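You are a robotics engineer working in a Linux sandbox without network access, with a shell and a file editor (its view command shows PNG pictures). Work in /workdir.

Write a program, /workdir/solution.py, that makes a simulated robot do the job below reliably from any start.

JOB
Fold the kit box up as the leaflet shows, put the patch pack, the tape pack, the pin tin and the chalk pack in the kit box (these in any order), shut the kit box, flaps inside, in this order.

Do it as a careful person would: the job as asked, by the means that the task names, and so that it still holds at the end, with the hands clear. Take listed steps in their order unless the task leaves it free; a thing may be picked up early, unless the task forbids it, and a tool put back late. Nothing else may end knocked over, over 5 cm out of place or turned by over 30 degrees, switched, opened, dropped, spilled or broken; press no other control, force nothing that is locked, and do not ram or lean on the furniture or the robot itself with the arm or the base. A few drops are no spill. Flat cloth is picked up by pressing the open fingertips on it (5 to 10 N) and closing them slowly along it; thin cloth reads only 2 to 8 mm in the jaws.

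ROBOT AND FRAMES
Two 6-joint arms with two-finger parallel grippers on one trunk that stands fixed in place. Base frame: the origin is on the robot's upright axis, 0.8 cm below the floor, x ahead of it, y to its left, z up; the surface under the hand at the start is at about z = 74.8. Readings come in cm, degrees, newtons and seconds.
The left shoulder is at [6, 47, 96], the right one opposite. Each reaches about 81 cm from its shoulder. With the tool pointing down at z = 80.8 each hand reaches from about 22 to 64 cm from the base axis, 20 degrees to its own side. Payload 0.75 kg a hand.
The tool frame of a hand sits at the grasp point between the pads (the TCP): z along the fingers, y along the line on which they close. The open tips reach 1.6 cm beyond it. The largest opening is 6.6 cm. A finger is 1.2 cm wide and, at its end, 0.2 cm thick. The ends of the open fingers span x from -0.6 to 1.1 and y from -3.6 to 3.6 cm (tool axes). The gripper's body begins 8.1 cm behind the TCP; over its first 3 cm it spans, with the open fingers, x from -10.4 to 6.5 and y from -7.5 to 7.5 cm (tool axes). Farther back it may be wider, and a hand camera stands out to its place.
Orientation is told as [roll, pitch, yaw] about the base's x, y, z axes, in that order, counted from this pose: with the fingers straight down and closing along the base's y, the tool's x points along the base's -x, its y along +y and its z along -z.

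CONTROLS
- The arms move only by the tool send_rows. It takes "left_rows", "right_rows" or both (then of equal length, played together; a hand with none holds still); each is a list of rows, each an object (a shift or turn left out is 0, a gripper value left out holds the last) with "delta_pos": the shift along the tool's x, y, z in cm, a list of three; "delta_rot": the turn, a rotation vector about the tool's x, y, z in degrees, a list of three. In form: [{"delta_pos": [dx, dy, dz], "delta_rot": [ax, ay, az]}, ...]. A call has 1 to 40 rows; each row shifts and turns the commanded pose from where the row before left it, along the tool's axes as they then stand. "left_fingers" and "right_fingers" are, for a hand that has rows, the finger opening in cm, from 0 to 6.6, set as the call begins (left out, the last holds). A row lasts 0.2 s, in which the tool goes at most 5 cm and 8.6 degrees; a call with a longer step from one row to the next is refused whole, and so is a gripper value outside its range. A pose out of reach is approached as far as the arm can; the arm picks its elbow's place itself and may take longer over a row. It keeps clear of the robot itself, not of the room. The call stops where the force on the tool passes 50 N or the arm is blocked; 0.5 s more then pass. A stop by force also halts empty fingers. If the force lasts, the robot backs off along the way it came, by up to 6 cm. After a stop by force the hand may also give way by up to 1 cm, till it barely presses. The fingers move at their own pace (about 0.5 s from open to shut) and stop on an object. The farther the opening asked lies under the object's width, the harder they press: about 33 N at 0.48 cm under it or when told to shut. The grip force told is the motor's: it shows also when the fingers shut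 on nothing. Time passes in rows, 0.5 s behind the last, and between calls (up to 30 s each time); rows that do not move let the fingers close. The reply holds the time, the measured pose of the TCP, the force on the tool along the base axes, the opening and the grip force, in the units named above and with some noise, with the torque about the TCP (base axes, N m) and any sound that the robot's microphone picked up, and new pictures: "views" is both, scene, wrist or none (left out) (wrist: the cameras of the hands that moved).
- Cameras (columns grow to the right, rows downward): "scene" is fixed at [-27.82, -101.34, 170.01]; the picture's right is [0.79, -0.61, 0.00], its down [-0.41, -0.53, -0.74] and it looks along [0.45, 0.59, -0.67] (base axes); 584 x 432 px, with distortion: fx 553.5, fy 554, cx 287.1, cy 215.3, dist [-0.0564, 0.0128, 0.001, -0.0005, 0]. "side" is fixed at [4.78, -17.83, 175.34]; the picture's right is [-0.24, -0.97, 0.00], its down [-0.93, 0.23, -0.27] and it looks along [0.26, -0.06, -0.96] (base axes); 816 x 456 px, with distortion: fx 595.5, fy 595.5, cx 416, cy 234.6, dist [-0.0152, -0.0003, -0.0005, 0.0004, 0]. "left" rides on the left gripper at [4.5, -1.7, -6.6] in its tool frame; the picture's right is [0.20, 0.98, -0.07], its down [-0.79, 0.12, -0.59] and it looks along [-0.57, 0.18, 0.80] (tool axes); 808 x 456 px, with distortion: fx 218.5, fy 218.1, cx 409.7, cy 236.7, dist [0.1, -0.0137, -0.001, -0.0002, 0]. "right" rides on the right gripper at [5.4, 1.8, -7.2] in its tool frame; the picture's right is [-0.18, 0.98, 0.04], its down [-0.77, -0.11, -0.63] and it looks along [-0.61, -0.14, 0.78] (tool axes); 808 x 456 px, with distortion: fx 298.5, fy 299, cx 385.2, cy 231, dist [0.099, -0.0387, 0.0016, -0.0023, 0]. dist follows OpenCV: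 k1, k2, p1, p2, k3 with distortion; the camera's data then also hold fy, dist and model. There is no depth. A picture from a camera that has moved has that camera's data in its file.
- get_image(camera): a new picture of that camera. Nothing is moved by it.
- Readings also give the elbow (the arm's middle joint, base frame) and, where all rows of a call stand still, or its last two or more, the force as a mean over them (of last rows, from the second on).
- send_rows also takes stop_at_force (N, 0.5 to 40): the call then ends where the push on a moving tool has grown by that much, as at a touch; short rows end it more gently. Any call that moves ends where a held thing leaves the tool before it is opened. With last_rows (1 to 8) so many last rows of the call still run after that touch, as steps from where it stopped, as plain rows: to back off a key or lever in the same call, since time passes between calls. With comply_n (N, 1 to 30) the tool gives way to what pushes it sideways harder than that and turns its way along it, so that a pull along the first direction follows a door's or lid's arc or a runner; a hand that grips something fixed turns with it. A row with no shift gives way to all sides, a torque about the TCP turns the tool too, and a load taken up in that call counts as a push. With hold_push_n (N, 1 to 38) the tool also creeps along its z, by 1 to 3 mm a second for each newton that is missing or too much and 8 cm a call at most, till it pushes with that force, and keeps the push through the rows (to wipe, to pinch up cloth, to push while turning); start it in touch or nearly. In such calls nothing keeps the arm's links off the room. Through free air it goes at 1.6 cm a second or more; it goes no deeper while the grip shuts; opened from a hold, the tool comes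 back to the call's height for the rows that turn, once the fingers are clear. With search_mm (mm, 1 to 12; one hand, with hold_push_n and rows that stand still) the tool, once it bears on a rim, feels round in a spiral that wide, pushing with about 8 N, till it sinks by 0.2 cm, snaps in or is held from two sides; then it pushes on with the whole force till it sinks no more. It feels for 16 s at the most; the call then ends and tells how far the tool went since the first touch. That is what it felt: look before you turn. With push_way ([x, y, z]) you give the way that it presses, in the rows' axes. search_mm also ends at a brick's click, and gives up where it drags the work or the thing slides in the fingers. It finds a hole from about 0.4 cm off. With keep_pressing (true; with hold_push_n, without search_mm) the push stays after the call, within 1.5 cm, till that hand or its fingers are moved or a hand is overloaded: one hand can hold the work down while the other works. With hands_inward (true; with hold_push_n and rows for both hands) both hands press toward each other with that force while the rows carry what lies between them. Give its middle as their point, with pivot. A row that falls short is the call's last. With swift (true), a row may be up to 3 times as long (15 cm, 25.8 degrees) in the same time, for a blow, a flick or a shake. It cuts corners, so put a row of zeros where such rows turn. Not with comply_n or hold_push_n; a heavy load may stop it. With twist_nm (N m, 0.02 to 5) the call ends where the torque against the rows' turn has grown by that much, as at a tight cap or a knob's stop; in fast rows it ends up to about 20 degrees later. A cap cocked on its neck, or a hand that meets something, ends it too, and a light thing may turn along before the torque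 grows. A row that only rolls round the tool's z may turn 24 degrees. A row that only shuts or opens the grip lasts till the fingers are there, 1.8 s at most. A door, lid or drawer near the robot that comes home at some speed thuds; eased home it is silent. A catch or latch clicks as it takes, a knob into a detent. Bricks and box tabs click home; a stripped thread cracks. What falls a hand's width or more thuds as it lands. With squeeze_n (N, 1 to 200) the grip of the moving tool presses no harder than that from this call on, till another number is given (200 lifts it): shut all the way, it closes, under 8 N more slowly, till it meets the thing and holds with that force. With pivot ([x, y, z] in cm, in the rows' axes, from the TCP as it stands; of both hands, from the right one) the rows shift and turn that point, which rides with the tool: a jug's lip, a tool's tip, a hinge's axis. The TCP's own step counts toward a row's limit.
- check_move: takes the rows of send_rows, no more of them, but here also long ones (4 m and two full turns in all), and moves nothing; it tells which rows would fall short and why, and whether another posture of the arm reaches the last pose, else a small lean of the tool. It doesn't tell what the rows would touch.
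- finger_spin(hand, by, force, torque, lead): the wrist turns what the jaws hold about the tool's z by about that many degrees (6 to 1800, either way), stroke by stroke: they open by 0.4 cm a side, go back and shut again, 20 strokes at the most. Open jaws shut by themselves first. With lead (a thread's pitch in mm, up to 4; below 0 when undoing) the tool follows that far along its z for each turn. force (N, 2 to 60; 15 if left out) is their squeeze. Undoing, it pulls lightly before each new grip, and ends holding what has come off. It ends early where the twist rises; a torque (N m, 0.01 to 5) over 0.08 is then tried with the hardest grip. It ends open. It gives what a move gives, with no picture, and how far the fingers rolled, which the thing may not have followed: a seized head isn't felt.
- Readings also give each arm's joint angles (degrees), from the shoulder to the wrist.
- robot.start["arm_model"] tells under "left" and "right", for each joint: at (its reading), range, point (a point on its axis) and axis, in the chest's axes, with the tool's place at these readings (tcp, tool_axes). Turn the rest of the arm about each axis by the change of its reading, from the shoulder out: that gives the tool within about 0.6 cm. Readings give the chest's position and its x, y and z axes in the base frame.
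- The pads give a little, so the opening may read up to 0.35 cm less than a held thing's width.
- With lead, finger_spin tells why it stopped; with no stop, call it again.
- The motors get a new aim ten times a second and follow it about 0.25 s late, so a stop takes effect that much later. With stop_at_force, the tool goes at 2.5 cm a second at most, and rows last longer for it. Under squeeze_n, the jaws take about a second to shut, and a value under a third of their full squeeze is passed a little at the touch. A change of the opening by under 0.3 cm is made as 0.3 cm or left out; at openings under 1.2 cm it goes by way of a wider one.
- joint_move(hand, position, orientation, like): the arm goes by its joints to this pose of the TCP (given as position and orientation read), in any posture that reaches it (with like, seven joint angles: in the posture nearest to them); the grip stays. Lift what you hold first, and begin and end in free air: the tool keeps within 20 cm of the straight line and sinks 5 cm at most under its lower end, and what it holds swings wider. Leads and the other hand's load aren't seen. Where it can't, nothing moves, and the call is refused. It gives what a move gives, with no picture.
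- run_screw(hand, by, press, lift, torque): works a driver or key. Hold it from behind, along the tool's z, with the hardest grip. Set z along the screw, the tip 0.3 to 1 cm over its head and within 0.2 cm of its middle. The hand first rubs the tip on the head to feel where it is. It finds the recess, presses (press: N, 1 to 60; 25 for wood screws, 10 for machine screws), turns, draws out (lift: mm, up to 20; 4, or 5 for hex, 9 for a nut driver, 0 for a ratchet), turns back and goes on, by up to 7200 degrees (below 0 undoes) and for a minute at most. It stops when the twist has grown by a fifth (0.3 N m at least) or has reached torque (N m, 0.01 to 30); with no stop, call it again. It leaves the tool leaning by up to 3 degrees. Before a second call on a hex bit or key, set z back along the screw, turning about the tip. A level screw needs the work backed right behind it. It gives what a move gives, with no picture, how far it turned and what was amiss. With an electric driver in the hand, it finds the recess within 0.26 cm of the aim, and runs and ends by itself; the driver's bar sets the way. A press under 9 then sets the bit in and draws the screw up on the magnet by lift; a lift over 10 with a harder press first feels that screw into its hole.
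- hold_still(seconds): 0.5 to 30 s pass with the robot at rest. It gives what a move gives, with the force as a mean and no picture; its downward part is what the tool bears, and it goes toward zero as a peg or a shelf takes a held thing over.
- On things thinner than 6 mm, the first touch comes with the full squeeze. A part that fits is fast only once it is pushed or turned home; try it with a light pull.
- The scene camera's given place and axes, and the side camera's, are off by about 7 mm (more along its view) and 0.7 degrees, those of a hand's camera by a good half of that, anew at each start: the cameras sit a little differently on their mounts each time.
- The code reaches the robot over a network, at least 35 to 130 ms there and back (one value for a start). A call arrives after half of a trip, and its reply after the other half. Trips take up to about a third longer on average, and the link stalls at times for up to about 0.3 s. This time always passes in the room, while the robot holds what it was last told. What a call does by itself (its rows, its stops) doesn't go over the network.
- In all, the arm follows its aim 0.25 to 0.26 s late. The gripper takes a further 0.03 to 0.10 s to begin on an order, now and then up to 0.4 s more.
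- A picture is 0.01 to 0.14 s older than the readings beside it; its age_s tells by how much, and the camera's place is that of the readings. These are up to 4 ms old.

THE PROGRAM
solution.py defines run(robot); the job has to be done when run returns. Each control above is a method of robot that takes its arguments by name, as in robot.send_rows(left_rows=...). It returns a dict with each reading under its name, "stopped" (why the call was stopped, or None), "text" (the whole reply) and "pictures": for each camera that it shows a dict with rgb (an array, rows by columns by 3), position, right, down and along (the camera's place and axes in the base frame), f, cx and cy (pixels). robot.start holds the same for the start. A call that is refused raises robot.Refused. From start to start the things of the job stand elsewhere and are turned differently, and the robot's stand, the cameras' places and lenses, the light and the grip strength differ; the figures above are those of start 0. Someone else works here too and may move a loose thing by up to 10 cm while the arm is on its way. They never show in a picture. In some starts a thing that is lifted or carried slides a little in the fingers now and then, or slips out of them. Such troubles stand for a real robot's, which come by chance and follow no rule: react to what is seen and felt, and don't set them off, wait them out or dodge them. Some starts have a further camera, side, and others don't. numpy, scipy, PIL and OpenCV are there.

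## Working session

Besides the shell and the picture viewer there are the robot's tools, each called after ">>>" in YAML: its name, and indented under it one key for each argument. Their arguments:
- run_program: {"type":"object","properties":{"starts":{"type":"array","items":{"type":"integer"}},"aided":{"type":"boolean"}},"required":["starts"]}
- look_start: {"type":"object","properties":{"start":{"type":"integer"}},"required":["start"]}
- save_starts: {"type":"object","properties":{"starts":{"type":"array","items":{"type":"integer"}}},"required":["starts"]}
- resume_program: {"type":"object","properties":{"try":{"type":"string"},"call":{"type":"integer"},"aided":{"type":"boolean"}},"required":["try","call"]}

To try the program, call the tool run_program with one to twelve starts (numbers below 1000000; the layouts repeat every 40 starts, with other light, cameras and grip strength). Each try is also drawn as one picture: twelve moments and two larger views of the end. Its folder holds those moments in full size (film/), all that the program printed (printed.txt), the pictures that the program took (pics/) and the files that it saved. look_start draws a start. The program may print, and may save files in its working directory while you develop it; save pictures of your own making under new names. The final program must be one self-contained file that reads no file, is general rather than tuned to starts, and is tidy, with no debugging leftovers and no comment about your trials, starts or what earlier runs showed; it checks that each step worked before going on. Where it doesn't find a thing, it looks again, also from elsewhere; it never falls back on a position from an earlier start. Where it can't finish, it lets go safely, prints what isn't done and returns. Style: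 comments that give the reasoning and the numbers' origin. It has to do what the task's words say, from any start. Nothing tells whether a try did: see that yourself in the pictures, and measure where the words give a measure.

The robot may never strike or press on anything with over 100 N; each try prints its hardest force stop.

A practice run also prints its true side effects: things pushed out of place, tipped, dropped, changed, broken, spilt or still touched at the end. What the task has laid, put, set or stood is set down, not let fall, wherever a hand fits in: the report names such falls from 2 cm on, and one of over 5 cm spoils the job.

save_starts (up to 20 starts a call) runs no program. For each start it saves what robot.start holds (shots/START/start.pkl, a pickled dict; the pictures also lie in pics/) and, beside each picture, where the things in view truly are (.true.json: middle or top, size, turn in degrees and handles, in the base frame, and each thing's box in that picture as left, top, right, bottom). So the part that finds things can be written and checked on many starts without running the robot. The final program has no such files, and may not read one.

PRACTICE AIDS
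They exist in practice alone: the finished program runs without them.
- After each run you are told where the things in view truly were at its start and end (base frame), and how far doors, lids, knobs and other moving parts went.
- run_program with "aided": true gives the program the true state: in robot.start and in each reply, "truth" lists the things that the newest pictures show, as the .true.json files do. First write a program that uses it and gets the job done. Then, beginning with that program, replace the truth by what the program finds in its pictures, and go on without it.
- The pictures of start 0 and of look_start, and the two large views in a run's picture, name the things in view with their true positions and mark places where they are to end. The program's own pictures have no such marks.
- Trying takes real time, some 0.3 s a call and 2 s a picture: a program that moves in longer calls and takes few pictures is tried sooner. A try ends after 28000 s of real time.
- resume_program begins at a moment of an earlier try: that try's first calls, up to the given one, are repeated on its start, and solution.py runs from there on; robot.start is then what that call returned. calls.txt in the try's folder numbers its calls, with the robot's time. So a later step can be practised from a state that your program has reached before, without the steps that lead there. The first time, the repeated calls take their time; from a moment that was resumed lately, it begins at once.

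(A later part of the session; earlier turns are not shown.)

```bash
cd /workdir && cat src/p3.py src/p4.py src/p5.py
```

```text
# ---------------------------------------------------------------- pictures

def arm_spheres(hand, q, opening):
    """Centres and radii of spheres that cover the hand and the forearm."""
    pose, points, _ = chain(hand, q)
    spheres = hand_spheres(opening)
    forearm = np.linspace(points[2], points[3], 7)[:-1]
    return np.vstack([carried_by(pose, spheres), forearm]), np.append(spheres[:, 3], [3.5] * 6)


def camera_mount(reply, hand):
    """The hand camera's pose in the hand's axes, as the robot tells it."""
    picture = reply["pictures"][hand]
    point, axes = read_pose(reply, hand)
    camera_axes = np.column_stack([picture["right"], picture["down"], picture["along"]])
    return (picture["position"] - point) @ axes, Rotation.from_matrix(axes.T @ camera_axes).as_matrix()


def sample(image, pixels):
    """Values of an image at an array of pixel positions (0 outside)."""
    flat = np.asarray(pixels, np.float32).reshape(len(pixels), -1, 2)
    values = cv2.remap(image, flat, None, cv2.INTER_LINEAR) if len(flat) else np.zeros(0)
    return values.reshape(pixels.shape[:-1] + image.shape[2:])


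class View:
    """A hand camera's picture, freed of its lens distortion."""

    def __init__(self, drive, hand):
        picture = drive.reply["pictures"][hand]
        self.arm, self.q = drive.arms[hand], drive.joints(hand)
        self.focal = np.array([picture["f"], picture.get("fy", picture["f"])])
        self.centre = np.array([picture["cx"], picture["cy"]])
        lens = np.array([[self.focal[0], 0, self.centre[0]], [0, self.focal[1], self.centre[1]], [0, 0, 1]])
        distortion = np.asarray(picture.get("dist", np.zeros(5)), float)
        rgb = np.asarray(picture["rgb"], np.uint8)
        self.rgb = cv2.undistort(rgb, lens, distortion)
        framed = cv2.undistort(np.full(rgb.shape[:2], 255, np.uint8), lens, distortion) == 255
        self.clear = ndimage.binary_erosion(framed & ~self.hidden(drive), iterations=2).astype(np.uint8)
        self.note_mat()

    def note_mat(self):
        """Of all large things the green mat has the least red; that gives this camera's cast."""
        coarse = cv2.GaussianBlur(self.rgb.astype(np.float32), (0, 0), 3)[self.clear > 0] + 10
        red = coarse[:, 0] / coarse[:, 1]
        mat = coarse[red <= np.percentile(red, 6)]
        self.arm.mat_colours.append(np.append(np.median(mat[:, ::2] / mat[:, 1:2], axis=0), np.median(mat[:, 1])))

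    @cached_property
    def marks(self):
        """Tell colours by their log ratios to green, against the mat's: that cancels shadows.

        In red, card then has about 0.2 and the patch pack 0.75; in blue, the tape pack
        has 0.5 and the chalk pack -0.8. Warmth is about 0.15 on the mat and 1 on card.
        """
        mat_red, mat_blue, brightness = np.percentile(self.arm.mat_colours, 35, axis=0)
        red, green, blue = cv2.split(cv2.GaussianBlur(self.rgb.astype(np.float32), (0, 0), 0.9) + 10)
        redness, blueness = np.log(red / green / mat_red), np.log(blue / green / mat_blue)
        mat = (redness < 0.085) & (blueness < 0.2) & (self.clear > 0)
        if mat.mean() > 0.02:
            brightness = np.median(green[mat])
        warmth = np.float32((red - 0.92 * mat_red * green) / (0.6 * brightness))
        return {"warmth": warmth, "mat": mat, "patch pack": redness > 0.48,
                "tape pack": blueness > 0.22, "chalk pack": (blueness < -0.44) & (redness > 0.2),
                "pin tin": warmth > 0.42}   # the tin is as green as the mat, but its label is white

    def pose(self):
        point, axes = forward(self.arm.hand, self.q + self.arm.offset)
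        return point + axes @ self.arm.mount[0], axes @ self.arm.mount[1]

    def pixels(self, points):
        eye, axes = self.pose()
        local = (points - eye) @ axes
        return self.centre + self.focal * local[..., :2] / np.maximum(local[..., 2:], 0.1)

    def rays(self, pixels):
        across = (pixels - self.centre) / self.focal
        return unit(np.concatenate([across, np.ones_like(across[..., :1])], axis=-1)) @ self.pose()[1].T

    def hidden(self, drive):
        """The pixels that this hand's own fingers or the other arm may cover."""
        hand, second = self.arm.hand, drive.arms[other(self.arm.hand)]
        centres, radii = arm_spheres(second.hand, second.q + second.offset, drive.opening(second.hand))
        half = drive.opening(hand) / 2
        fingers = np.vstack([np.linspace((0.3, side * (half + 0.2), 0, 1.0), (x, side * (half + 1.7), -8, 2.3), 16)
                             for side, x in product((1, -1), (1.4, -1.5))])
        centres = np.vstack([centres, carried_by(drive.at(hand), fingers)]) - self.pose()[0]
        radii = np.append(radii + 1.5, fingers[:, 3])
        rows, columns = self.rgb.shape[:2]
        rays = self.rays(np.dstack(np.meshgrid(np.arange(2, columns, 4), np.arange(2, rows, 4))))
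        covered = (rays @ centres.T > np.sqrt(np.maximum(norm(centres) ** 2 - radii ** 2, 0))).any(axis=-1)
        return cv2.resize(covered.astype(np.uint8), (columns, rows)) > 0


# ---------------------------------------------------------------- finding the box

def silhouette(view, box, among=slice(None)):
    """The edge samples with no card beside them as this camera sees it, and their outward ways."""
    numbers = np.arange(len(EDGE_POINT))[among]
    points, normals, faces = (part[among] for part in folded_edges(box.angles))
    eye = box.to_box(view.pose()[0])
    rays = unit(points - eye)
    outward = unit(np.cross(np.cross(normals, faces), rays))
    outward *= np.sign(np.sum(outward * (normals + faces), axis=1))[:, None]
    keep = np.sum(normals * rays, axis=1) * np.sum(faces * rays, axis=1) < 0
    keep[keep] = np.isinf(first_card_hit(box.angles, eye, (points + 0.55 * outward)[keep]))
    return numbers[keep], points[keep], outward[keep]


def outline_contrast(view, pose, points, outward, width):
    """How much warmer the picture is just inside an outline than outside, for each box pose."""
    inside, outside = (view.pixels(carried_by(pose, points + outward * way)) for way in (-width, width))
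    seen = sample(view.clear, inside) * sample(view.clear, outside)
    return (seen * np.clip(sample(view.marks["warmth"], inside) - sample(view.marks["warmth"], outside), -0.2, 0.5)).sum(axis=-1)


def search_place(views, box, reach, degrees):
    """Move the box to the place within reach that suits the pictures best, coarse to fine."""
    while reach > 0.5:
        shifts = np.linspace(-reach, reach, 15)
        places = box.place + np.array(list(product(shifts, shifts, np.linspace(-degrees, degrees, 17))))
        poses, every = place_pose(places, box.table), 3 if reach > 3 else 1
        scores = sum(outline_contrast(view, poses, *silhouette(view, box, slice(0, None, every))[1:],
                                      max(reach / 8, 0.25)) for view in views)
        box.place = places[scores.argmax()]
        reach, degrees = reach / 4, degrees / 4


def match_edges(view, box, reach):
    """Across the expected outline, find the steepest fall of warmth within `reach` degrees."""
    numbers, points, outward = silhouette(view, box)
    expected = view.pixels(carried_by(box.pose(), points))
    rim = np.cross(outward, points - box.to_box(view.pose()[0]))
    across = unit(view.pixels(carried_by(box.pose(), points + unit(rim) * 0.05)) - expected)[:, ::-1] * (-1, 1)
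    pixels = np.radians(reach) * view.focal[0]
    steps = np.arange(-round(pixels) - 1.5, round(pixels) + 1.6, 0.5)
    lines = expected[:, None] + across[:, None] * steps[:, None]
    profile = sample(view.marks["warmth"], lines)
    fall = (profile[:, :-4] - profile[:, 4:]) * sample(view.clear, lines)[:, 2:-2]
    best = (fall * (1 - 0.4 * (steps[2:-2] / pixels) ** 2))[:, 1:-1].argmax(axis=1)
    before, peak, after = (fall[np.arange(len(best)), best + i] for i in range(3))
    found = steps[best + 3] + 0.25 * np.clip((before - after) / np.minimum(before - 2 * peak + after, -1e-6), -2, 2)
    good = (peak > 0.12) & (np.minimum(before, after) > 0) & (np.abs(found) < pixels - 0.3)
    return numbers[good], (expected + across * found[:, None])[good], across[good]


def fit_edges(views, box, apply, spread, reaches):
    """Adjust some unknowns, of the given prior spread, till the model's outline lies on the seen one.

    Returns the share of the outline in view that then has an edge within 1.5 pixels.
    """
    x = np.zeros(len(spread))

    def misses(values):
        apply(values * spread)
        points = carried_by(box.pose(), folded_edges(box.angles)[0])
        return np.concatenate([np.sum((view.pixels(points[numbers]) - seen) * across, axis=1)
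                               for view, (numbers, seen, across) in zip(views, matches)])

    for reach in reaches:
        matches = [match_edges(view, box, reach) for view in views]
        miss = misses(x)
        slopes = np.column_stack([(misses(x + step) - miss) / 0.01 for step in np.eye(len(x)) * 0.01])
        change, noise = np.zeros(len(x)), reach * 1.2   # pixels; wrong matches lie farther off
        for _ in range(4):
            weighted = slopes.T / (noise ** 2 + (miss + slopes @ change) ** 2) / 4
            change = -np.linalg.solve(weighted @ slopes + np.eye(len(x)), weighted @ miss + x)
        x += change
        miss = misses(x)
    in_view = sum(sample(view.clear, view.pixels(carried_by(box.pose(), silhouette(view, box)[1]))).sum()
                  for view in views)
    return np.sum(np.abs(miss) < 1.5) / max(in_view, 60)


def calibrate(views, box, arms):
    """The flat blank is the target for the joints' zero errors, the camera mounts and the table."""
    place, table, before = box.place, box.table, [(arm, arm.offset, arm.mount) for arm in arms]

    def apply(x):
        box.place, box.table = place + x[:3], table + x[3]
        for (arm, offset, mount), values in zip(before, x[4:].reshape(-1, 12)):
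            arm.offset = offset + np.radians(values[:6])
            arm.mount = mount[0] + values[6:9], turn(values[9:], 1) @ mount[1]

    # The spreads follow the robot's data sheet: wrist errors of a few degrees, mounts 4 mm off.
    per_arm = [1.2, 0.6, 0.6, 2.5, 2.5, 2.5] + [0.3] * 3 + [0.4] * 3
    return fit_edges(views, box, apply, np.array([3, 3, 6, 1] + per_arm * len(before)),
                     (7, 6, 5, 4, 3, 2, 1.3, 0.8, 0.6))


def outline_score(views, box, width=0.25):
    return sum(outline_contrast(view, box.pose(), *silhouette(view, box)[1:], width) for view in views)


def was_moved(view, box):
    """Whether a view shows the box clearly better at some other place than at the known one."""
    here, score = box.place, outline_score([view], box, 0.6)
    outline = view.pixels(carried_by(box.pose(), silhouette(view, box)[1]))
    if score > 0.22 * sample(view.clear, outline).sum():
        return False
    search_place([view], box, 12, 30)
    if outline_score([view], box, 0.6) > 2 * score + 12 and norm((box.place - here) * (1, 1, 0.2)) > 1.5:
        return True
    box.place = here
    return False


def track(views, box, creases):
    """Update the box's place and the named creases; returns the share of the outline that fits."""
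    search_place(views, box, 2.5, 10)
    for name in creases:
        scores = {}
        for box.angles[name] in range(0, 120, 4):
            scores[box.angles[name]] = outline_score(views, box)
        box.angles[name] = max(scores, key=scores.get)
    place, angles = box.place, dict(box.angles)

    def apply(x):
        box.place = place + x[:3]
        box.angles.update({name: angles[name] + change for name, change in zip(creases, x[3:])})

    return fit_edges(views, box, apply, np.array([1, 1, 3] + [5] * len(creases)), (2, 1.3, 0.8, 0.6))


# ---------------------------------------------------------------- finding the things, mapping the table

# Usual length and width; each varies by some percent. All four are about 2 cm high.
SIZES = {"patch pack": (5.5, 5.5), "tape pack": (7.8, 3.9), "chalk pack": (5.2, 3.8), "pin tin": (4.7, 4.7)}
TIN_LABEL = 0.72   # diameter of the label over that of the tin
MAP_LOW, MAP_HIGH = np.array([0, -85]), np.array([90, 65])


class Thing(namedtuple("Thing", "middle heading length width")):
    """A pack or the tin as it lies: the middle of its underside, and the way of its length."""

    @property
    def radius(self):
        return np.hypot(self.length, self.width) / 2

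    def cloud(self):
        local = np.array(list(product(np.linspace(-0.5, 0.5, 8), np.linspace(-0.5, 0.5, 6), (0.2, 1.8))))
        return carried_by((self.middle, turn(UP, self.heading)), local * (self.length, self.width, 1))


def map_grid(cell, height):
    x, y = np.meshgrid(*(np.arange(low, high, cell) for low, high in zip(MAP_LOW, MAP_HIGH)), indexing="ij")
    return np.dstack([x, y, np.full_like(x, height, float)])


def votes(views, names, cell, heights):
    """For each mark and map cell, the share of the views that show it there at all heights.

    Steep views count most. Where no view reaches, the share is 0.
    """
    grids = [np.float32(map_grid(cell, height)) for height in heights]
    marked, seen = dict.fromkeys(names, 0.0), 0.03
    for view in views:
        pixels = [np.float32(view.pixels(grid)) for grid in grids]
        sight = np.float32(view.pose()[0]) - grids[0]
        weight = (sight[..., 2] / norm(sight)) ** 4 * np.all([sample(view.clear, p) for p in pixels], axis=0)
        seen = seen + weight
        for name in names:
            marked[name] += weight * np.all([sample(np.uint8(view.marks[name]), p) for p in pixels], axis=0)
    return {name: marked[name] / seen for name in names}


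def blobs(mask, cell):
    """Map points of each blob in a mask, and of each pair of them: a label parts a pack in two."""
    labels, _ = ndimage.label(ndimage.binary_opening(ndimage.binary_closing(mask)))
    parts = [np.float32(MAP_LOW + (np.argwhere(labels[window] == number) + [w.start for w in window]) * cell)
             for number, window in enumerate(ndimage.find_objects(labels), start=1)]
    parts = [part for part in parts if len(part) * cell ** 2 > 1.5]
    return parts + [np.vstack(pair) for pair in combinations(parts, 2) if norm(pair[0][0] - pair[1][0]) < 9]


def find_things(views, expected, level, cell=0.2):
    """For each name in `expected`, the blob of its colour that is most like it and nearest.

    A spot belongs to a pack's footprint where its colour shows both near the bottom and
    at the top, which takes the side faces out of slanting views.
    """
    shares = votes(views, list(SIZES)[:3], cell, [level + 1.8, level + 0.6])
    shares.update(votes(views, ["pin tin"], cell, [level + 2.1]))
    found = {}
    for name in expected:
        (length, width), tin, least = SIZES[name], name == "pin tin", 1.0
        for points in blobs(shares[name] > 0.5, cell):
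            middle, sides, heading = cv2.minAreaRect(points)
            filled = cv2.contourArea(cv2.convexHull(points)) / np.prod(sides)
            long, short = (np.sort(sides)[::-1] + cell / 2) / (TIN_LABEL if tin else 1)
            thing = Thing(np.append(middle, level), heading + 90 * (sides[0] < sides[1]), long, short)
            cost = (1.2 * (abs(np.log(long / length)) + abs(np.log(short / width)))
                    + 2 * abs(filled - (0.82 if tin else 0.93)) + norm(thing.middle - expected[name]) / 70)
            if cost < least and all(norm(thing.middle - t.middle) > 2.5 for n, t in found.items() if n != name):
                found[name], least = thing, cost
    return found


def platform_gap(points):
    """Distance to the slab that carries the arms (x under 18, z 77 to 84, from check_move)."""
    ahead, off_level = points[..., 0] - 18, np.abs(points[..., 2] - 80.5) - 3.5
    return np.where((ahead > 0) & (off_level > 0), np.hypot(ahead, off_level), np.maximum(ahead, off_level))


class Room:
    """The table's outline, and the distance to whatever stands on it besides the job's things."""

    def __init__(self, views, box, things):
        self.table = box.table
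        ground = map_grid(1, box.table)
        share = votes(views, ["mat"], 0.5, [box.table])["mat"]
        share = ndimage.minimum_filter(ndimage.median_filter(share, 3), 2)[::2, ::2]
        from_above = first_card_hit(box.angles, UP * 999, box.to_box(ground).reshape(-1, 3))
        taken = np.isfinite(from_above).reshape(share.shape)
        for points in [carried_by(box.pose(), card_cloud(box.angles))] + [t.cloud() for t in things]:
            taken |= cKDTree(points).query(ground)[0] < 1.7
        labels, _ = ndimage.label(ndimage.binary_opening((share > 0.5) | taken, iterations=2))
        open_mat = (labels == np.bincount(labels[taken]).argmax()) & ~taken

        # The table's edges and the leaflet's foot all run the same two ways.
        slope = np.gradient(ndimage.gaussian_filter(np.maximum(share, taken), 1.5))
        telling = ~ndimage.binary_dilation(taken, iterations=3) & (ground[..., 0] > 22)
        self.axes = turn(UP, np.angle(np.sum(telling * (slope[0] + 1j * slope[1]) ** 4), deg=True) / 4)[:, :2]
        along = ground[open_mat] @ self.axes
        self.low, self.high = np.percentile(along, [0.2, 99.8], axis=0)

        blocked = (share < 0.35) & ~taken & (self.inside(ground) > 2.5) & (ground[..., 0] > 20)
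        behind_things = ndimage.binary_dilation(taken, iterations=2)   # mat that they merely hide
        labels, count = ndimage.label(blocked & (~behind_things | ndimage.binary_opening(blocked, np.ones((3, 3)))))
        behind_box = box.to_world((np.zeros(3), np.eye(3)))[0] + self.axes[:, 0] * 30
        leaflet = np.bincount(labels[(labels > 0) & (norm(ground - behind_box) < 20)], minlength=1).argmax()
        solid = np.zeros(share.shape + (45,), bool)
        for number in range(1, count + 1):
            spot = labels == number
            if number == leaflet:   # 27 cm tall, leaning back by 36 degrees
                for z in range(28):
                    solid[..., z] |= ndimage.shift(spot, self.axes[:2, 0] * 0.7 * z, order=0)
            else:                   # its height is not seen: take it for as tall as it is broad
                solid[spot, :min(round(1.2 * np.sqrt(spot.sum())), 13)] = True
        self.distance = np.float32(ndimage.distance_transform_edt(~solid) - ndimage.distance_transform_edt(solid))

    def inside(self, points):
        """How far points lie inside the table's edges."""
        along = points @ self.axes
        return np.minimum(along - self.low, self.high - along).min(axis=-1)

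    def gap(self, points):
        cells = np.moveaxis(points - np.append(MAP_LOW, self.table), -1, 0)
        standing = ndimage.map_coordinates(self.distance, cells, order=1, mode="nearest") - 0.5
        return np.minimum(standing, platform_gap(points))


class Scene:
    """All that is known of the table and of what lies on it."""

    def __init__(self):
        self.box = Box(table=74.5)   # the task's figure; calibration finds the true height
        self.things = {}             # those on the table, in the base frame
        self.packed = {}             # those in the box, in its frame
        self.room = None

    def find(self, views):
        """Note where some views show the things that are not packed, and return their names."""
        anywhere = carried_by(self.box.pose(), EY * 30)[0]
        expected = {name: self.things[name].middle if name in self.things else anywhere
                    for name in SIZES if name not in self.packed}
        found = find_things(views, expected, self.box.table)
        self.things.update(found)
        return list(found)

    def map(self, views):
        self.find(views)
        self.room = Room(views, self.box, self.things.values())

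    def card_and_things(self, without=None):
        in_box = np.vstack([card_cloud(self.box.angles)] + [thing.cloud() for thing in self.packed.values()])
        on_table = [thing.cloud() for name, thing in self.things.items() if name != without]
        return cKDTree(np.vstack(on_table + [carried_by(self.box.pose(), in_box)]))

    def gap(self, centres, radii):
        gaps = [platform_gap(centres), centres[:, 2] - self.box.table]
        if self.room:
            gaps += [self.room.gap(centres), self.card_and_things().query(centres)[0]]
        return (np.min(gaps, axis=0) - radii).min()


# ---------------------------------------------------------------- moving about

def bearing_from(hand, point):
    away = point - SHOULDER[hand]
    return np.degrees(np.arctan2(away[1], away[0]))


def leaning(bearing, tilt, heading):
    """Tool axes with the fingers tilted towards `bearing` and the camera facing `heading`."""
    return turn([sin(bearing), -cos(bearing), 0], tilt) @ turn(UP, heading) @ POINTING_DOWN


def spheres_gap(a, b):
    return (norm(a[0][:, None] - b[0]) - a[1][:, None] - b[1]).min()


class Pilot:
    """Takes the hands through free air and points their cameras."""

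    # Drawn in above the robot's platform, out of the other hand's way and sight.
    REST = {"left": (np.array([27.0, 38, 104]), POINTING_DOWN),
            "right": (np.array([27.0, -42, 104]), POINTING_DOWN)}

    def __init__(self, drive, scene):
        self.drive, self.scene = drive, scene
        self.at_work = set()   # hands that must not be sent out of the way

    def gap(self, hand, track, opening, alone=False):
        """The least room that the arm has along a joint track; an idle hand gets a wider berth."""
        second = self.drive.arms[other(hand)]
        spheres = [np.concatenate(part) for part in zip(*(
            arm_spheres(hand, q + self.drive.arms[hand].offset, opening) for q in track))]
        beside = arm_spheres(second.hand, second.q + second.offset, self.drive.opening(second.hand))
        between = spheres_gap(spheres, beside) - 2.5 * (second.hand not in self.at_work)
        return min(self.scene.gap(*spheres), np.inf if alone else between)

    def route(self, hand, pose, opening):
        """The lowest clear joint track to a pose, and its gap; leaning the upper arm back lifts it."""
        start, goal = self.drive.arms[hand].q, self.drive.arms[hand].solve(pose)
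        wanted = min(2.5, self.gap(hand, [start, goal], opening) - 0.2)
        routes = []
        for lean, draw in ((0, 0), (7, 0), (9, 5), (15, 0), (20, 12), (28, 0), (38, 22), (50, 15)):
            lift = np.radians([0, -lean, draw, 0, 0, 0])
            lifted = [np.clip(q + lift, np.radians(JOINT_LOW - 2), np.radians(JOINT_HIGH + 2)) for q in (start, goal)]
            corners = [start] + lifted * (lean > 0) + [goal]
            track = [a + (b - a) * t for a, b in zip(corners, corners[1:])
                     for t in np.linspace(0, 1, 2 + int(np.degrees(norm((b - a) * [2, 2, 2, 1, 1, 1])) / 8))[1:]]
            routes.append((self.gap(hand, track, opening), track))
            if routes[-1][0] >= wanted:
                break
        return max(routes, key=lambda route: route[0])

    def travel(self, hand, pose, fingers=None):
        widest = max(self.drive.opening(hand), fingers or 0)
        gap, track = self.route(hand, pose, widest)
        blocked_by_other = gap < min(1, self.gap(hand, track, widest, alone=True))
        if blocked_by_other and pose is not self.REST[hand] and other(hand) not in self.at_work:
            self.park(other(hand))
            gap, track = self.route(hand, pose, widest)
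        if gap < min(0, self.gap(hand, [self.drive.arms[hand].q], widest)) - 0.6:
            raise Setback(f"the {hand} hand has no free way to {pose[0].round().tolist()}")
        self.drive.play({hand: track + track[-1:]}, **({} if fingers is None else {hand + "_fingers": fingers}))

    def park(self, hand):
        if norm(self.drive.aim(hand)[0] - self.REST[hand][0]) > 4:
            self.travel(hand, self.REST[hand])

    def view_from(self, hand, pose, fingers=OPEN):
        self.travel(hand, pose, float(fingers))
        self.drive.resend(hand)
        self.drive.move(hand, views="wrist")
        return View(self.drive, hand)

    def viewpoints(self, hand, target, seen_at):
        """Free poses that have a target at one of the given points of the tool frame."""
        bearing, found = bearing_from(hand, target), []
        for point, tilt, swing, heading in product(seen_at, (0, 18, 35, 50), (0, 50, -50), range(-180, 180, 30)):
            axes = leaning(bearing + swing, tilt, heading)
            pose = target - axes @ point, axes
            q, room = inverse(hand, pose)
            looks_down = (axes @ self.drive.arms[hand].mount[1])[2, 2] < -cos(75)
            if (tilt or not swing) and looks_down and room > 1 and self.gap(hand, [q], OPEN, alone=True) > 3:
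                found.append(pose)
        return found


def most_varied(hand, poses, count):
    """So many of the poses that differ most in their joint angles, sorted by wrist roll."""
    joints = np.reshape([inverse(hand, pose)[0] for pose in poses], (-1, 6)) * [2, 2, 2, 1.5, 2, 1]
    chosen = [0][:len(poses)]
    while len(chosen) < min(count, len(poses)):
        chosen.append(norm(joints[:, None] - joints[chosen]).min(axis=1).argmax())
    return [poses[i] for i in sorted(chosen, key=lambda i: joints[i, 5])]
```

```bash
cd /workdir && cat src/p6.py src/p7.py
```

```text
# ---------------------------------------------------------------- the folding steps
# All poses in this part are in the box frame.

# One hand's share in a step: the poses that it goes through, and what they were made from.
Part = namedtuple("Part", "hand choice poses opening")


def bent(out, degrees):
    """The direction of a panel that lay towards `out` and is bent up by so many degrees."""
    return out * cos(degrees) + UP * sin(degrees)


def slanted(tilt, roll):
    """Tool axes with the fingers tilted towards +Y; at roll 0 they close along X."""
    return turn(EX, tilt) @ turn(UP, roll) @ frame(-UP, EX)


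def on_panel(angles, name, point):
    """Where a point, given on the flat blank, is when that panel is folded."""
    origin, axes = panel_poses(angles)[name]
    return origin + axes @ point


def holding_down(hand, y, tilts):
    """The ways for a shut hand to pin the flat card; a tilted fingertip stands on its corner."""
    axes = [slanted(tilt, roll) for tilt, roll in product(tilts, (0, 90, 180, 270))]
    return [Part(hand, None, [(EY * y + UP * (CARD + 0.5 * abs(a[2, 0])), a)], 0) for a in axes]


class Step:
    """A step of the leaflet.

    `peak` holds the angles to which it bends its creases, `result` those that they
    spring back to, and `least` those that the next steps can do with.
    """
    name, peak, result, least = "", {}, {}, {}
    rounds = 1         # how often it has to be done when all goes well
    in_place = False   # whether it has to follow the step before without a move of the box

    def roles(self, angles):
        """For each hand that is needed, the parts that it could play."""
        raise NotImplementedError

    def shortfall(self, scene):
        return max(least - scene.box.angles[name] for name, least in self.least.items())


class Crease(Step):
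    """One finger pins the card inside the crease while the other draws the panel's edge over it.

    The jaws span little more than the panel, so this takes several rounds: the
    steeper the panel stands, the farther inside the first finger can be set.
    """
    rounds = 3

    def __init__(self, panel, middle, peak, least):
        self.name, self.panel = f"folding up the {panel}", panel
        self.peak, self.result, self.least = {panel: peak}, {panel: 0.6 * peak}, {panel: least}
        _, self.out, at, self.width, _ = PANELS[panel]
        self.crease = self.out * at + EY * middle

    def pose(self, flip, inset, tilt, opening):
        across = bent(self.out, tilt)
        pinned = self.crease - self.out * inset + UP * 0.25
        return pinned + across * opening / 2, frame(-bent(self.out, tilt + 90), flip * across)

    def roles(self, angles):
        first = 6.2 - self.width
        stages = (first, 0, OPEN), (first, 30, OPEN), (first, 50, OPEN), (3.2, 0, OPEN), (3.2, 45, 2.5)
        return [[Part(hand, flip, [self.pose(flip, *stage) for stage in stages], OPEN)
                 for hand, flip in product(HANDS, (1, -1))]]

    def run(self, job, part):
        start = job.box.angles[self.panel]
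        if start < 17:
            self.lever(job, part.hand, part.choice)
        else:
            self.draw_over(job, part.hand, part.choice, start)

    def lever(self, job, hand, flip):
        """Nothing gets under a flat panel: squeeze against its edge and tip the hand."""
        drive, inset = job.drive, 6.2 - self.width   # leaves the outer finger 4 mm beyond the edge
        job.press(hand, self.pose(flip, inset, -2.5, OPEN), OPEN, 25)
        drive.move(hand, fingers=0, squeeze_n=10, still=5)
        job.move(hand, self.pose(flip, inset + 0.15, -1.5, drive.opening(hand)), still=2)
        for tilt in range(10, 51, 10):
            drive.keep_push(hand, 25)
            job.move(hand, *[self.pose(flip, inset + 0.15, t, drive.opening(hand))
                             for t in np.linspace(tilt - 7.5, tilt, 4)])
            if drive.opening(hand) < self.width - 1:
                raise Setback("the panel's edge slipped off the finger")
        drive.wait(5)
        drive.arms[hand].force *= 0.4
        job.move(hand, self.pose(flip, inset, 50, OPEN), fingers=OPEN, still=2)
        job.move(hand, *[self.pose(flip, inset, tilt, OPEN) for tilt in range(45, -1, -5)])

    def strokes(self, start, inset):
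        """Tilts and openings at which the panel's edge stays on one spot of the outer pad."""
        on_pad, strokes = self.width * sin(start) - 0.1, [(0, inset + self.width * cos(start))]
        for angle in np.linspace(start, self.peak[self.panel], 9)[1:]:
            edge = self.out * inset + bent(self.out, angle) * self.width
            rolling = np.degrees(np.arctan2(edge[2], edge @ self.out) - np.arcsin(min(on_pad / norm(edge), 1)))
            if rolling > 48 and angle < 103:   # the hand can tip no farther, and the edge would jam
                break
            tilt = min(max(rolling, angle - 85, strokes[-1][0]), strokes[-1][0] + 12, 45)
            strokes.append((tilt, max(edge @ bent(self.out, tilt), inset * sin(angle) / sin(angle - tilt))))
        return strokes

    def draw_over(self, job, hand, flip, start):
        inset = min(6.1 - self.width * cos(start), 4.3)
        strokes = self.strokes(start, inset)
        job.press(hand, self.pose(flip, inset, 0, OPEN), OPEN, 26)
        for tilt, opening in strokes:   # the jaws only push when asked for less than is between them
            job.drive.keep_push(hand, 26)
            job.move(hand, self.pose(flip, inset, tilt, opening - 0.2), fingers=opening - 0.4, squeeze_n=9, degrees=3)
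        job.drive.wait(8)
        for tilt, opening in strokes[-3::-2]:   # ease it back, or it would fling the blank about
            job.drive.keep_push(hand, 18)
            job.move(hand, self.pose(flip, inset, tilt, opening), fingers=opening)


class Ear(Step):
    """Shut fingers sweep an ear round its upright crease while the other hand pins the blank."""

    def __init__(self, side, end):
        self.panel = f"{side} {end} ear"
        self.name = f"turning in the {self.panel}"
        self.peak, self.result, self.least = {self.panel: 160}, {self.panel: 93}, {self.panel: 85}
        self.x, self.y = (1 if side == "far" else -1), (1 if end == "front" else -1)

    def pose(self, angles, axes, angle):
        """The fingertips 2 cm up the ear, 4.2 cm out along it and a finger's thickness behind it."""
        return on_panel({**angles, self.panel: angle}, self.panel, (10.7 * self.x, 12 * self.y, -0.8)), axes

    def roles(self, angles):
        if self.y > 0:
            holds, hand, tilts = holding_down("right", -10.5, (10, 30)), "left", (-12, -28)
        else:
            holds, hand, tilts = holding_down("left", 7, (-15, -30, -40)), "right", (12, 28)
        slants = [slanted(tilt, roll) for tilt, roll in product(tilts, (0, 180))]
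        return [holds, [Part(hand, axes, [self.pose(angles, axes, a) for a in (-20, 45, 100, 160)], 0)
                        for axes in slants]]

    def run(self, job, hold, push):
        job.press(hold.hand, hold.poses[0], 0, 15)
        sweep = np.linspace(min(job.box.angles[self.panel], 85) - 25, self.peak[self.panel], 16)
        poses = [self.pose(job.box.angles, push.choice, angle) for angle in sweep]
        job.approach(push.hand, poses[0], 0)
        job.move(push.hand, *poses, step=1)
        job.drive.wait(9)
        job.move(push.hand, *[self.pose(job.box.angles, push.choice, angle) for angle in range(150, 60, -10)])


class LiftFront(Step):
    """Lift the front wall by the standing inner wall, so that a finger will fit under it."""
    name = "lifting the front wall"
    peak, result, least = {"front": 62}, {"front": 33}, {"front": 20}

    @staticmethod
    def pose(flip, front):
        upright = 78 + 0.4 * front   # the soft inner crease gives, so the hand need not turn fully
        root = EY * 8.16 + UP * CARD / 2 + bent(EY, front) * 5.98
        return root + bent(EY, upright) * 1.5, frame(-bent(EY, upright), flip * EY)

    def roles(self, angles):
        return [holding_down("right", -3.5, (28, 38)),
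                [Part("left", flip, [self.pose(flip, a) for a in (0, 62)], 3) for flip in (1, -1)]]

    def run(self, job, hold, lift):
        job.press("right", hold.poses[0], 0, 22)
        arc = [self.pose(lift.choice, a) for a in np.linspace(job.box.angles["front"], self.peak["front"], 12)]
        job.approach("left", arc[0], 4.5)
        job.pinch("left", arc[0], 12)
        job.move("left", *arc)
        job.drive.wait(8)
        job.move("left", *[self.pose(lift.choice, a) for a in (55, 48, 41, 34)])
        job.drive.move("left", fingers=4.5, still=2)


class RollFront(Step):
    """Roll the front wall over the ears till its tabs click into the floor.

    The left hand's jaws are a fork: the outer finger stands the wall up and backs it,
    the inner one draws the inner wall over and down.
    """
    name = "locking the front wall"
    result = peak = dict.fromkeys(
        ("front", "rim", "inner", "far side", "near side", "far front ear", "near front ear"), 90)
    least = {"front": 80}
    # Height of the outer fingertip, tilt and opening that keep the inner wall in the fork.
    OVER = ((3.8, 45, 4.6), (3.6, 30, 4.2), (3.4, 22, 4.0), (3.2, 15, 3.7), (3.0, 5, 3.4),
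            (2.5, 0, 2.8), (1.5, 0, 2.4), (1.5, 0, 1.6))

    @staticmethod
    def fork(flip, y, z, tilt, opening):
        return EY * y + UP * z - bent(EY, -tilt) * opening / 2, frame(-bent(EY, 90 - tilt), flip * EY)

    def roles(self, angles):
        stages = (16, 1, 40, OPEN), (8.3, 4.3, 45, OPEN), (8.5, 2.5, 0, 2.8)
        return [holding_down("right", -3.5, (28, 38)),
                [Part("left", flip, [self.fork(flip, *stage) for stage in stages], 4) for flip in (1, -1)]]

    def run(self, job, hold, roll):
        drive, flip = job.drive, roll.choice
        job.press("right", hold.poses[0], 0, 22)
        job.approach("left", self.fork(flip, 16.5, 4, 25, OPEN), OPEN)
        job.move("left", self.fork(flip, 16, 3.5, 30, OPEN), self.fork(flip, 14.8, 0.9, 35, OPEN))
        arc = [EY * 8.31 + UP * CARD / 2 + bent(EY, angle) * 4.2 for angle in (10, 25, 40, 55, 70, 90)]
        job.move("left", *[self.fork(flip, y, z, tilt, OPEN)
                           for (_, y, z), tilt in zip(arc, (35, 37, 41, 45, 45, 45))], step=0.6, squeeze_n=200)
        for z, tilt, opening in self.OVER:
            job.move("left", self.fork(flip, 8.5, z, tilt, opening), fingers=opening, step=0.4, degrees=3, still=2)
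            for _ in range(3 if opening < 3 else 9):   # it creeps over the ears' top edges
                if drive.at("left")[0][2] - drive.aim("left")[0][2] < 0.65:
                    break
                drive.wait(5)
        job.move("left", self.fork(flip, 8.5, 1.5, 0, 1), fingers=0, still=4)
        drive.wait(6)
        self.push_home(job)

    @staticmethod
    def push_home(job):
        """Bear down on the pinched walls and ease the grip, till the inner one slides into its slots."""
        drive, clicks = job.drive, job.drive.clicks
        for push, squeeze in [(15, 30), (25, 30), (35, 24)] + [(40, s) for s in (20, 16, 14, 12, 12, 11, 10, 9, 8)]:
            drive.keep_push("left", push)
            drive.move("left", fingers=0, squeeze_n=squeeze, still=2)
            drive.wait(3)
            if drive.clicks >= clicks + 2 or drive.at("left")[0][2] < job.box.table + 0.7:
                break
        drive.arms["left"].force = np.zeros(3)
        drive.move("left", drive.at("left"))
        drive.move("left", fingers=3, still=2)


class SeatFront(Step):
    """Press on the front wall's rim with both fingertips: it seats the tabs fully."""
    name, in_place = "seating the front wall", True
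    least = {"front": 80}

    def roles(self, angles):
        return [[Part("left", None, [(np.array([0, 7.0, 5.9]), slanted(-45, roll))], OPEN) for roll in (0, 180)]]

    def run(self, job, part):
        job.press("left", part.poses[0], OPEN, 15)
        for push in (25, 34, 34):
            job.drive.keep_push("left", push)
            job.drive.move("left", still=2)
            job.drive.wait(3)


def on_lid(back, total, along, inside, x=0.0):
    """A point so far along the lid and off its inner face; total = back wall's angle + lid's."""
    crease = np.array([x, -8.16, CARD / 2]) + bent(-EY, back) * WALL
    return crease + bent(-EY, total) * along + bent(-EY, total + 90) * inside


class RaiseLid(Step):
    """Stand the back wall and the lid up by the tuck flap, then break in the lid's crease."""
    name = "raising the back wall and the lid"
    peak, result = {"back": 90, "lid": 22}, {"back": 42, "lid": 26}

    @staticmethod
    def pose(choice, back, total):
        flip, lean = choice
        tuck = bent(-EY, 92 + lean * total / 110)   # the tuck's crease opens as the lid comes up
        return on_lid(back, total, 15.3, 0) + tuck * 1.6, frame(-tuck, flip * EY)

    def roles(self, angles):
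        return [holding_down("left", 1.5, (-30, -38)),
                [Part("right", choice, [self.pose(choice, *at) for at in ((0, 0), (50, 55), (90, 112))], 3)
                 for choice in product((1, -1), (25, 10, -5))]]

    def shortfall(self, scene):
        return 52 - scene.box.lid_angles()[1]

    def run(self, job, hold, lift):
        job.press("left", hold.poses[0], 0, 20)
        start = job.box.lid_angles()
        job.approach("right", self.pose(lift.choice, *start), 4.5)
        job.pinch("right", self.pose(lift.choice, *start), 12)
        for goal, seconds in (((80, 88), 0.5), ((92, 114), 9), ((58, 110), 8), ((44, 70), 0.5)):
            job.move("right", *[self.pose(lift.choice, *at) for at in np.linspace(start, goal, 10)], step=1)
            job.drive.wait(seconds)
            start = goal
        job.drive.move("right", fingers=OPEN, still=2)


class WingsIn(Step):
    """Both hands squeeze the wings in and lower the lid till the side walls hold them."""
    name = "bringing the lid's wings inside"
    result = {"back": 88, "lid": 62, "far wing": 88, "near wing": 88}
    peak = {**result, "lid": 67}

    @staticmethod
    def pose(side, choice, back, total, x, inside):
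        tilt, flip = choice
        return (on_lid(back, total, 10, inside, side * x),
                frame(turn(EX, side * tilt) @ bent(-side * EX, -65), flip * np.array([side, 0.15, 0])))

    def roles(self, angles):
        stages = (42, 68, 15, -1), (42, 68, 7.9, 2.9), (90, 155, 7.9, 2.9), (90, 155, 12, 2.9)
        return [[Part(hand, (side, choice), [self.pose(side, choice, *stage) for stage in stages], 0)
                 for choice in product((20, 0), (1, -1))] for hand, side in (("right", 1), ("left", -1))]

    def shortfall(self, scene):
        return max((72, 125) - scene.box.lid_angles())

    def run(self, job, *parts):
        def move(*stages):
            job.drive.move_both({part.hand: [job.box.to_world(self.pose(*part.choice, *stage)) for stage in stages]
                                 for part in parts}, step=0.8)

        back, total = job.box.lid_angles()
        for part in parts:
            job.approach(part.hand, self.pose(*part.choice, back, total, 15, -1), 0, height=2)
        move(*[(back, total, x, inside) for x, inside in ((14, -1), (12, 2.5), (7.9, 2.9))])
        move(*[(*at, 7.9, 2.9) for at in ((62, 95), (75, 110), (88, 125), (90, 135), (90, 145), (90, 155))
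               if at[1] > total])
        job.drive.wait(8)
        move((90, 155, 12, 2.9))


class Shut(Step):
    """The right hand lowers the lid while the left bends the tuck flap in past the front wall."""
    name, in_place = "shutting the lid", True
    result = peak = {"back": 90, "lid": 90}

    @staticmethod
    def on_top(axes, total):
        return on_lid(90, total, 9, -0.3), axes

    @staticmethod
    def on_tuck(axes, total, tuck):
        return on_lid(90, total, 15.85 + 2.3 * cos(tuck), 2.3 * sin(tuck)), axes

    def roles(self, angles):
        tops = [slanted(tilt, roll) for tilt, roll in product((20, 35), (0, 70, 110, 180, 250, 290))]
        return [[Part("right", axes, [self.on_top(axes, total) for total in (140, 182)], 0) for axes in tops],
                [Part("left", axes, [self.on_tuck(axes, 158, 60), self.on_tuck(axes, 168, 108)], 3)
                 for axes in (slanted(-55, 180), slanted(-55, 0))]]

    def shortfall(self, scene):
        return 175 - scene.box.lid_angles()[1]

    def run(self, job, top, tuck):
        start = min(job.box.lid_angles()[1], 158)
        job.approach("right", self.on_top(top.choice, start - 6), 0, height=4)
        job.move("right", self.on_top(top.choice, start - 6))
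        job.move("right", self.on_top(top.choice, 158), step=0.4)
        job.approach("left", shifted(self.on_tuck(tuck.choice, 158, 80), EY * 5), 3, height=3)
        job.move("left", *[self.on_tuck(tuck.choice, 158, angle) for angle in (70, 112)], step=1)
        job.drive.move_both({"left": [job.box.to_world(self.on_tuck(tuck.choice, 168, 108))],
                             "right": [job.box.to_world(self.on_top(top.choice, 168))]}, step=0.4)
        job.move("left", shifted(self.on_tuck(tuck.choice, 168, 108), EY * 7 + UP * 6))
        job.move("right", *[self.on_top(top.choice, total) for total in (174, 180, 184)], step=0.3)
        job.drive.keep_push("right", 10)
        job.drive.move("right")
        job.drive.wait(12)


# ---------------------------------------------------------------- where to do each step

PLACES = np.array(list(product(range(26, 52, 2), range(-36, 16, 2), np.arange(-52.5, 46, 7.5))))
MOVE_STRAIN, THING_STRAIN = 4, 1.5   # moving the box is as bad as a margin of 1 cm; a thing less so


def strain(margin):
    """The cost of having so many cm to spare: none from 3 up, steep below 0."""
    return np.maximum(0, 3 - margin) ** 2 + 30 * np.maximum(0, -margin)


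def part_spheres(part, count=None):
    spheres = hand_spheres(part.opening)[:count]
    return np.vstack([carried_by(pose, spheres) for pose in part.poses]), np.tile(spheres[:, 3], len(part.poses))


class Options:
    """The ways of doing something to the box, and how well they go at any places of it."""

    def __init__(self, room, roles, angles, peak):
        self.room, self.roles = room, roles
        before, after = card_cloud(angles), card_cloud({**angles, **peak})
        moved = norm(after - before) > 0.1
        swept = np.vstack([before, after[moved]])
        self.card = swept[np.unique(np.round(swept / 2.5), axis=0, return_index=True)[1]]
        spine = [on_panel(angles, name, EY * y) for name, y in (("front", 11), ("lid", -24))]
        self.resting = np.array([(x, y, 0) for x, y in product((-5, 5), (-5, 5))] + [p for p in spine if p[2] < 1])
        fingers = [part_spheres(part)[0] for role in roles for part in role]
        self.footprint = np.array([point for point in np.vstack([swept] + fingers) if point[2] < 4.5]) * (1, 1, 0)
        still, anywhere = cKDTree(before[~moved]), cKDTree(swept)

        def own_strain(part):
            centres, radii = part_spheres(part, len(BODY))
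            card = still if len(part.poses) > 1 else anywhere
            return strain((np.minimum(card.query(centres)[0] + 1.5, centres[:, 2] + 2) - radii).min())

        self.own = [[own_strain(part) + 0.01 * rank for rank, part in enumerate(role)] for role in roles]
        self.ways = list(product(*roles))
        self.crowding = [strain(spheres_gap(*map(part_spheres, way)) + 1.5) if len(way) > 1 else 0
                         for way in self.ways]

    def part_strain(self, part, box):
        points, axes = map(np.array, zip(*part.poses))
        tips, (centres, radii) = carried_by(box, points), part_spheres(part)
        q, reach = inverse(part.hand, (tips, box[1][:, None] @ axes))
        rolls_over = (np.abs(np.diff(q[..., 5])) > np.pi).any(axis=1)   # through the wrist's end stop
        reach = reach.min(axis=1) - 20 * rolls_over
        clear = (self.room.gap(carried_by(box, centres)) - radii).min(axis=1)
        backed = np.where(points[:, 2] < 0.8, self.room.inside(tips), 9).min(axis=1)
        return strain(reach) + strain(clear + 1) + strain(backed)

    def strains(self, places):
        """One row for each way, one column for each place."""
        box = place_pose(places, self.room.table)
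        card = (strain(self.room.gap(carried_by(box, self.card)).min(axis=1) + 2)
                + strain(self.room.inside(carried_by(box, self.resting)).min(axis=1)))
        parts = [[own + self.part_strain(part, box) for part, own in zip(role, owns)]
                 for role, owns in zip(self.roles, self.own)]
        return np.array([card + crowding + sum(way) for way, crowding in zip(product(*parts), self.crowding)])

    def best(self, places):
        """The way that does best at the worst of some places, and its strain."""
        strains = self.strains(np.atleast_2d(places)).max(axis=1)
        return self.ways[strains.argmin()], strains.min()

    def covers(self, places, thing):
        """For each place, whether the card or a finger would come within 2 cm of the thing."""
        origins, axes = place_pose(places, thing.middle[2])
        distances = cKDTree(self.footprint).query(np.einsum("ni,nij->nj", thing.middle - origins, axes))[0]
        return distances < thing.radius + 2


def box_grips(angles):
    """To move the box, pinch a wall; while none stands, press both fingertips on the floor."""
    walls = [(out * at + bent(out, angles[name]) * 3.3, bent(out, angles[name]), out)
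             for name, out, at in (("far side", EX, 8.65), ("near side", -EX, 8.65), ("front", EY, 7.82))
             if angles[name] > 68]
    if not walls:
        return [Part(hand, "press", [(EY * y + UP * CARD, slanted(tilt, roll))], OPEN)
                for hand, y, tilt, roll in product(HANDS, (0, -5), (0, 25, -25), (0, 180))]
    return [Part(hand, "pinch", [(point, frame(-up, flip * out) @ turn(EY, lean))], 3)
            for lean, (point, up, out), hand, flip in product((0, 25, -25), walls, HANDS, (1, -1))]


class Planner:
    """Chooses the box's place for each step: both hands reach only a small part of the table."""

    def __init__(self, scene, steps):
        self.scene, self.options = scene, {}
        angles = scene.box.angles
        for step in steps:
            self.options[step] = Options(scene.room, step.roles(angles), angles, step.peak)
            angles = {**angles, **step.result}
        self.on_grid = {step: options.strains(PLACES).min(axis=0) for step, options in self.options.items()}

    def moving(self):
        return Options(self.scene.room, [box_grips(self.scene.box.angles)], self.scene.box.angles, {})

    def move_strains(self, goals):
        """Pressed on the table, the blank follows a turn of only about 1.5 degrees for each cm."""
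        here, moving = self.scene.box.place, self.moving()
        strains = moving.strains(np.linspace(here, goals, 5).reshape(-1, 3)).reshape(-1, 5, len(goals))
        too_sharp = np.maximum(0, np.abs(goals - here)[:, 2] - 1.5 * norm((goals - here)[:, :2]) - 3)
        return strains.max(axis=1).min(axis=0) / 2 + too_sharp * (moving.ways[0][0].choice == "press")

    def places(self, steps):
        """The cheapest row of places for the steps that are left, found from the last one back."""
        here = self.scene.box.place
        places = np.vstack([here, PLACES])
        tables, ahead = [], 0
        for step in steps[::-1]:
            options = self.options[step]
            staying = np.append(options.best(here)[1], self.on_grid[step]) + ahead
            in_the_way = sum(options.covers(places, thing) for thing in self.scene.things.values())
            going = staying + MOVE_STRAIN + THING_STRAIN * in_the_way + 0.05 * norm((places - here) * (1, 1, 0.3))
            if step.in_place:
                going += np.inf
            elif step is steps[0]:
                likely = np.argsort(going)
                going[likely[:150]] += self.move_strains(places[likely[:150]])
                going[likely[150:]] = np.inf
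            ahead = np.minimum(staying, going.min())
            tables.insert(0, (staying, going))
        chosen = [0]
        for staying, going in tables:
            chosen.append(going.argmin() if going.min() < staying[chosen[-1]] else chosen[-1])
        return places[chosen[1:]]

    def needed_ground(self, steps, places):
        """Points of the table that the box or a finger will pass over."""
        points = []
        for step, start, goal in zip(steps, [self.scene.box.place, *places], places):
            lane = np.linspace(goal, start, 2 + int(norm(goal - start) / 6))
            points.append(carried_by(place_pose(lane, self.scene.box.table), self.options[step].footprint[::2]))
        return np.vstack([part.reshape(-1, 3) for part in points])
```

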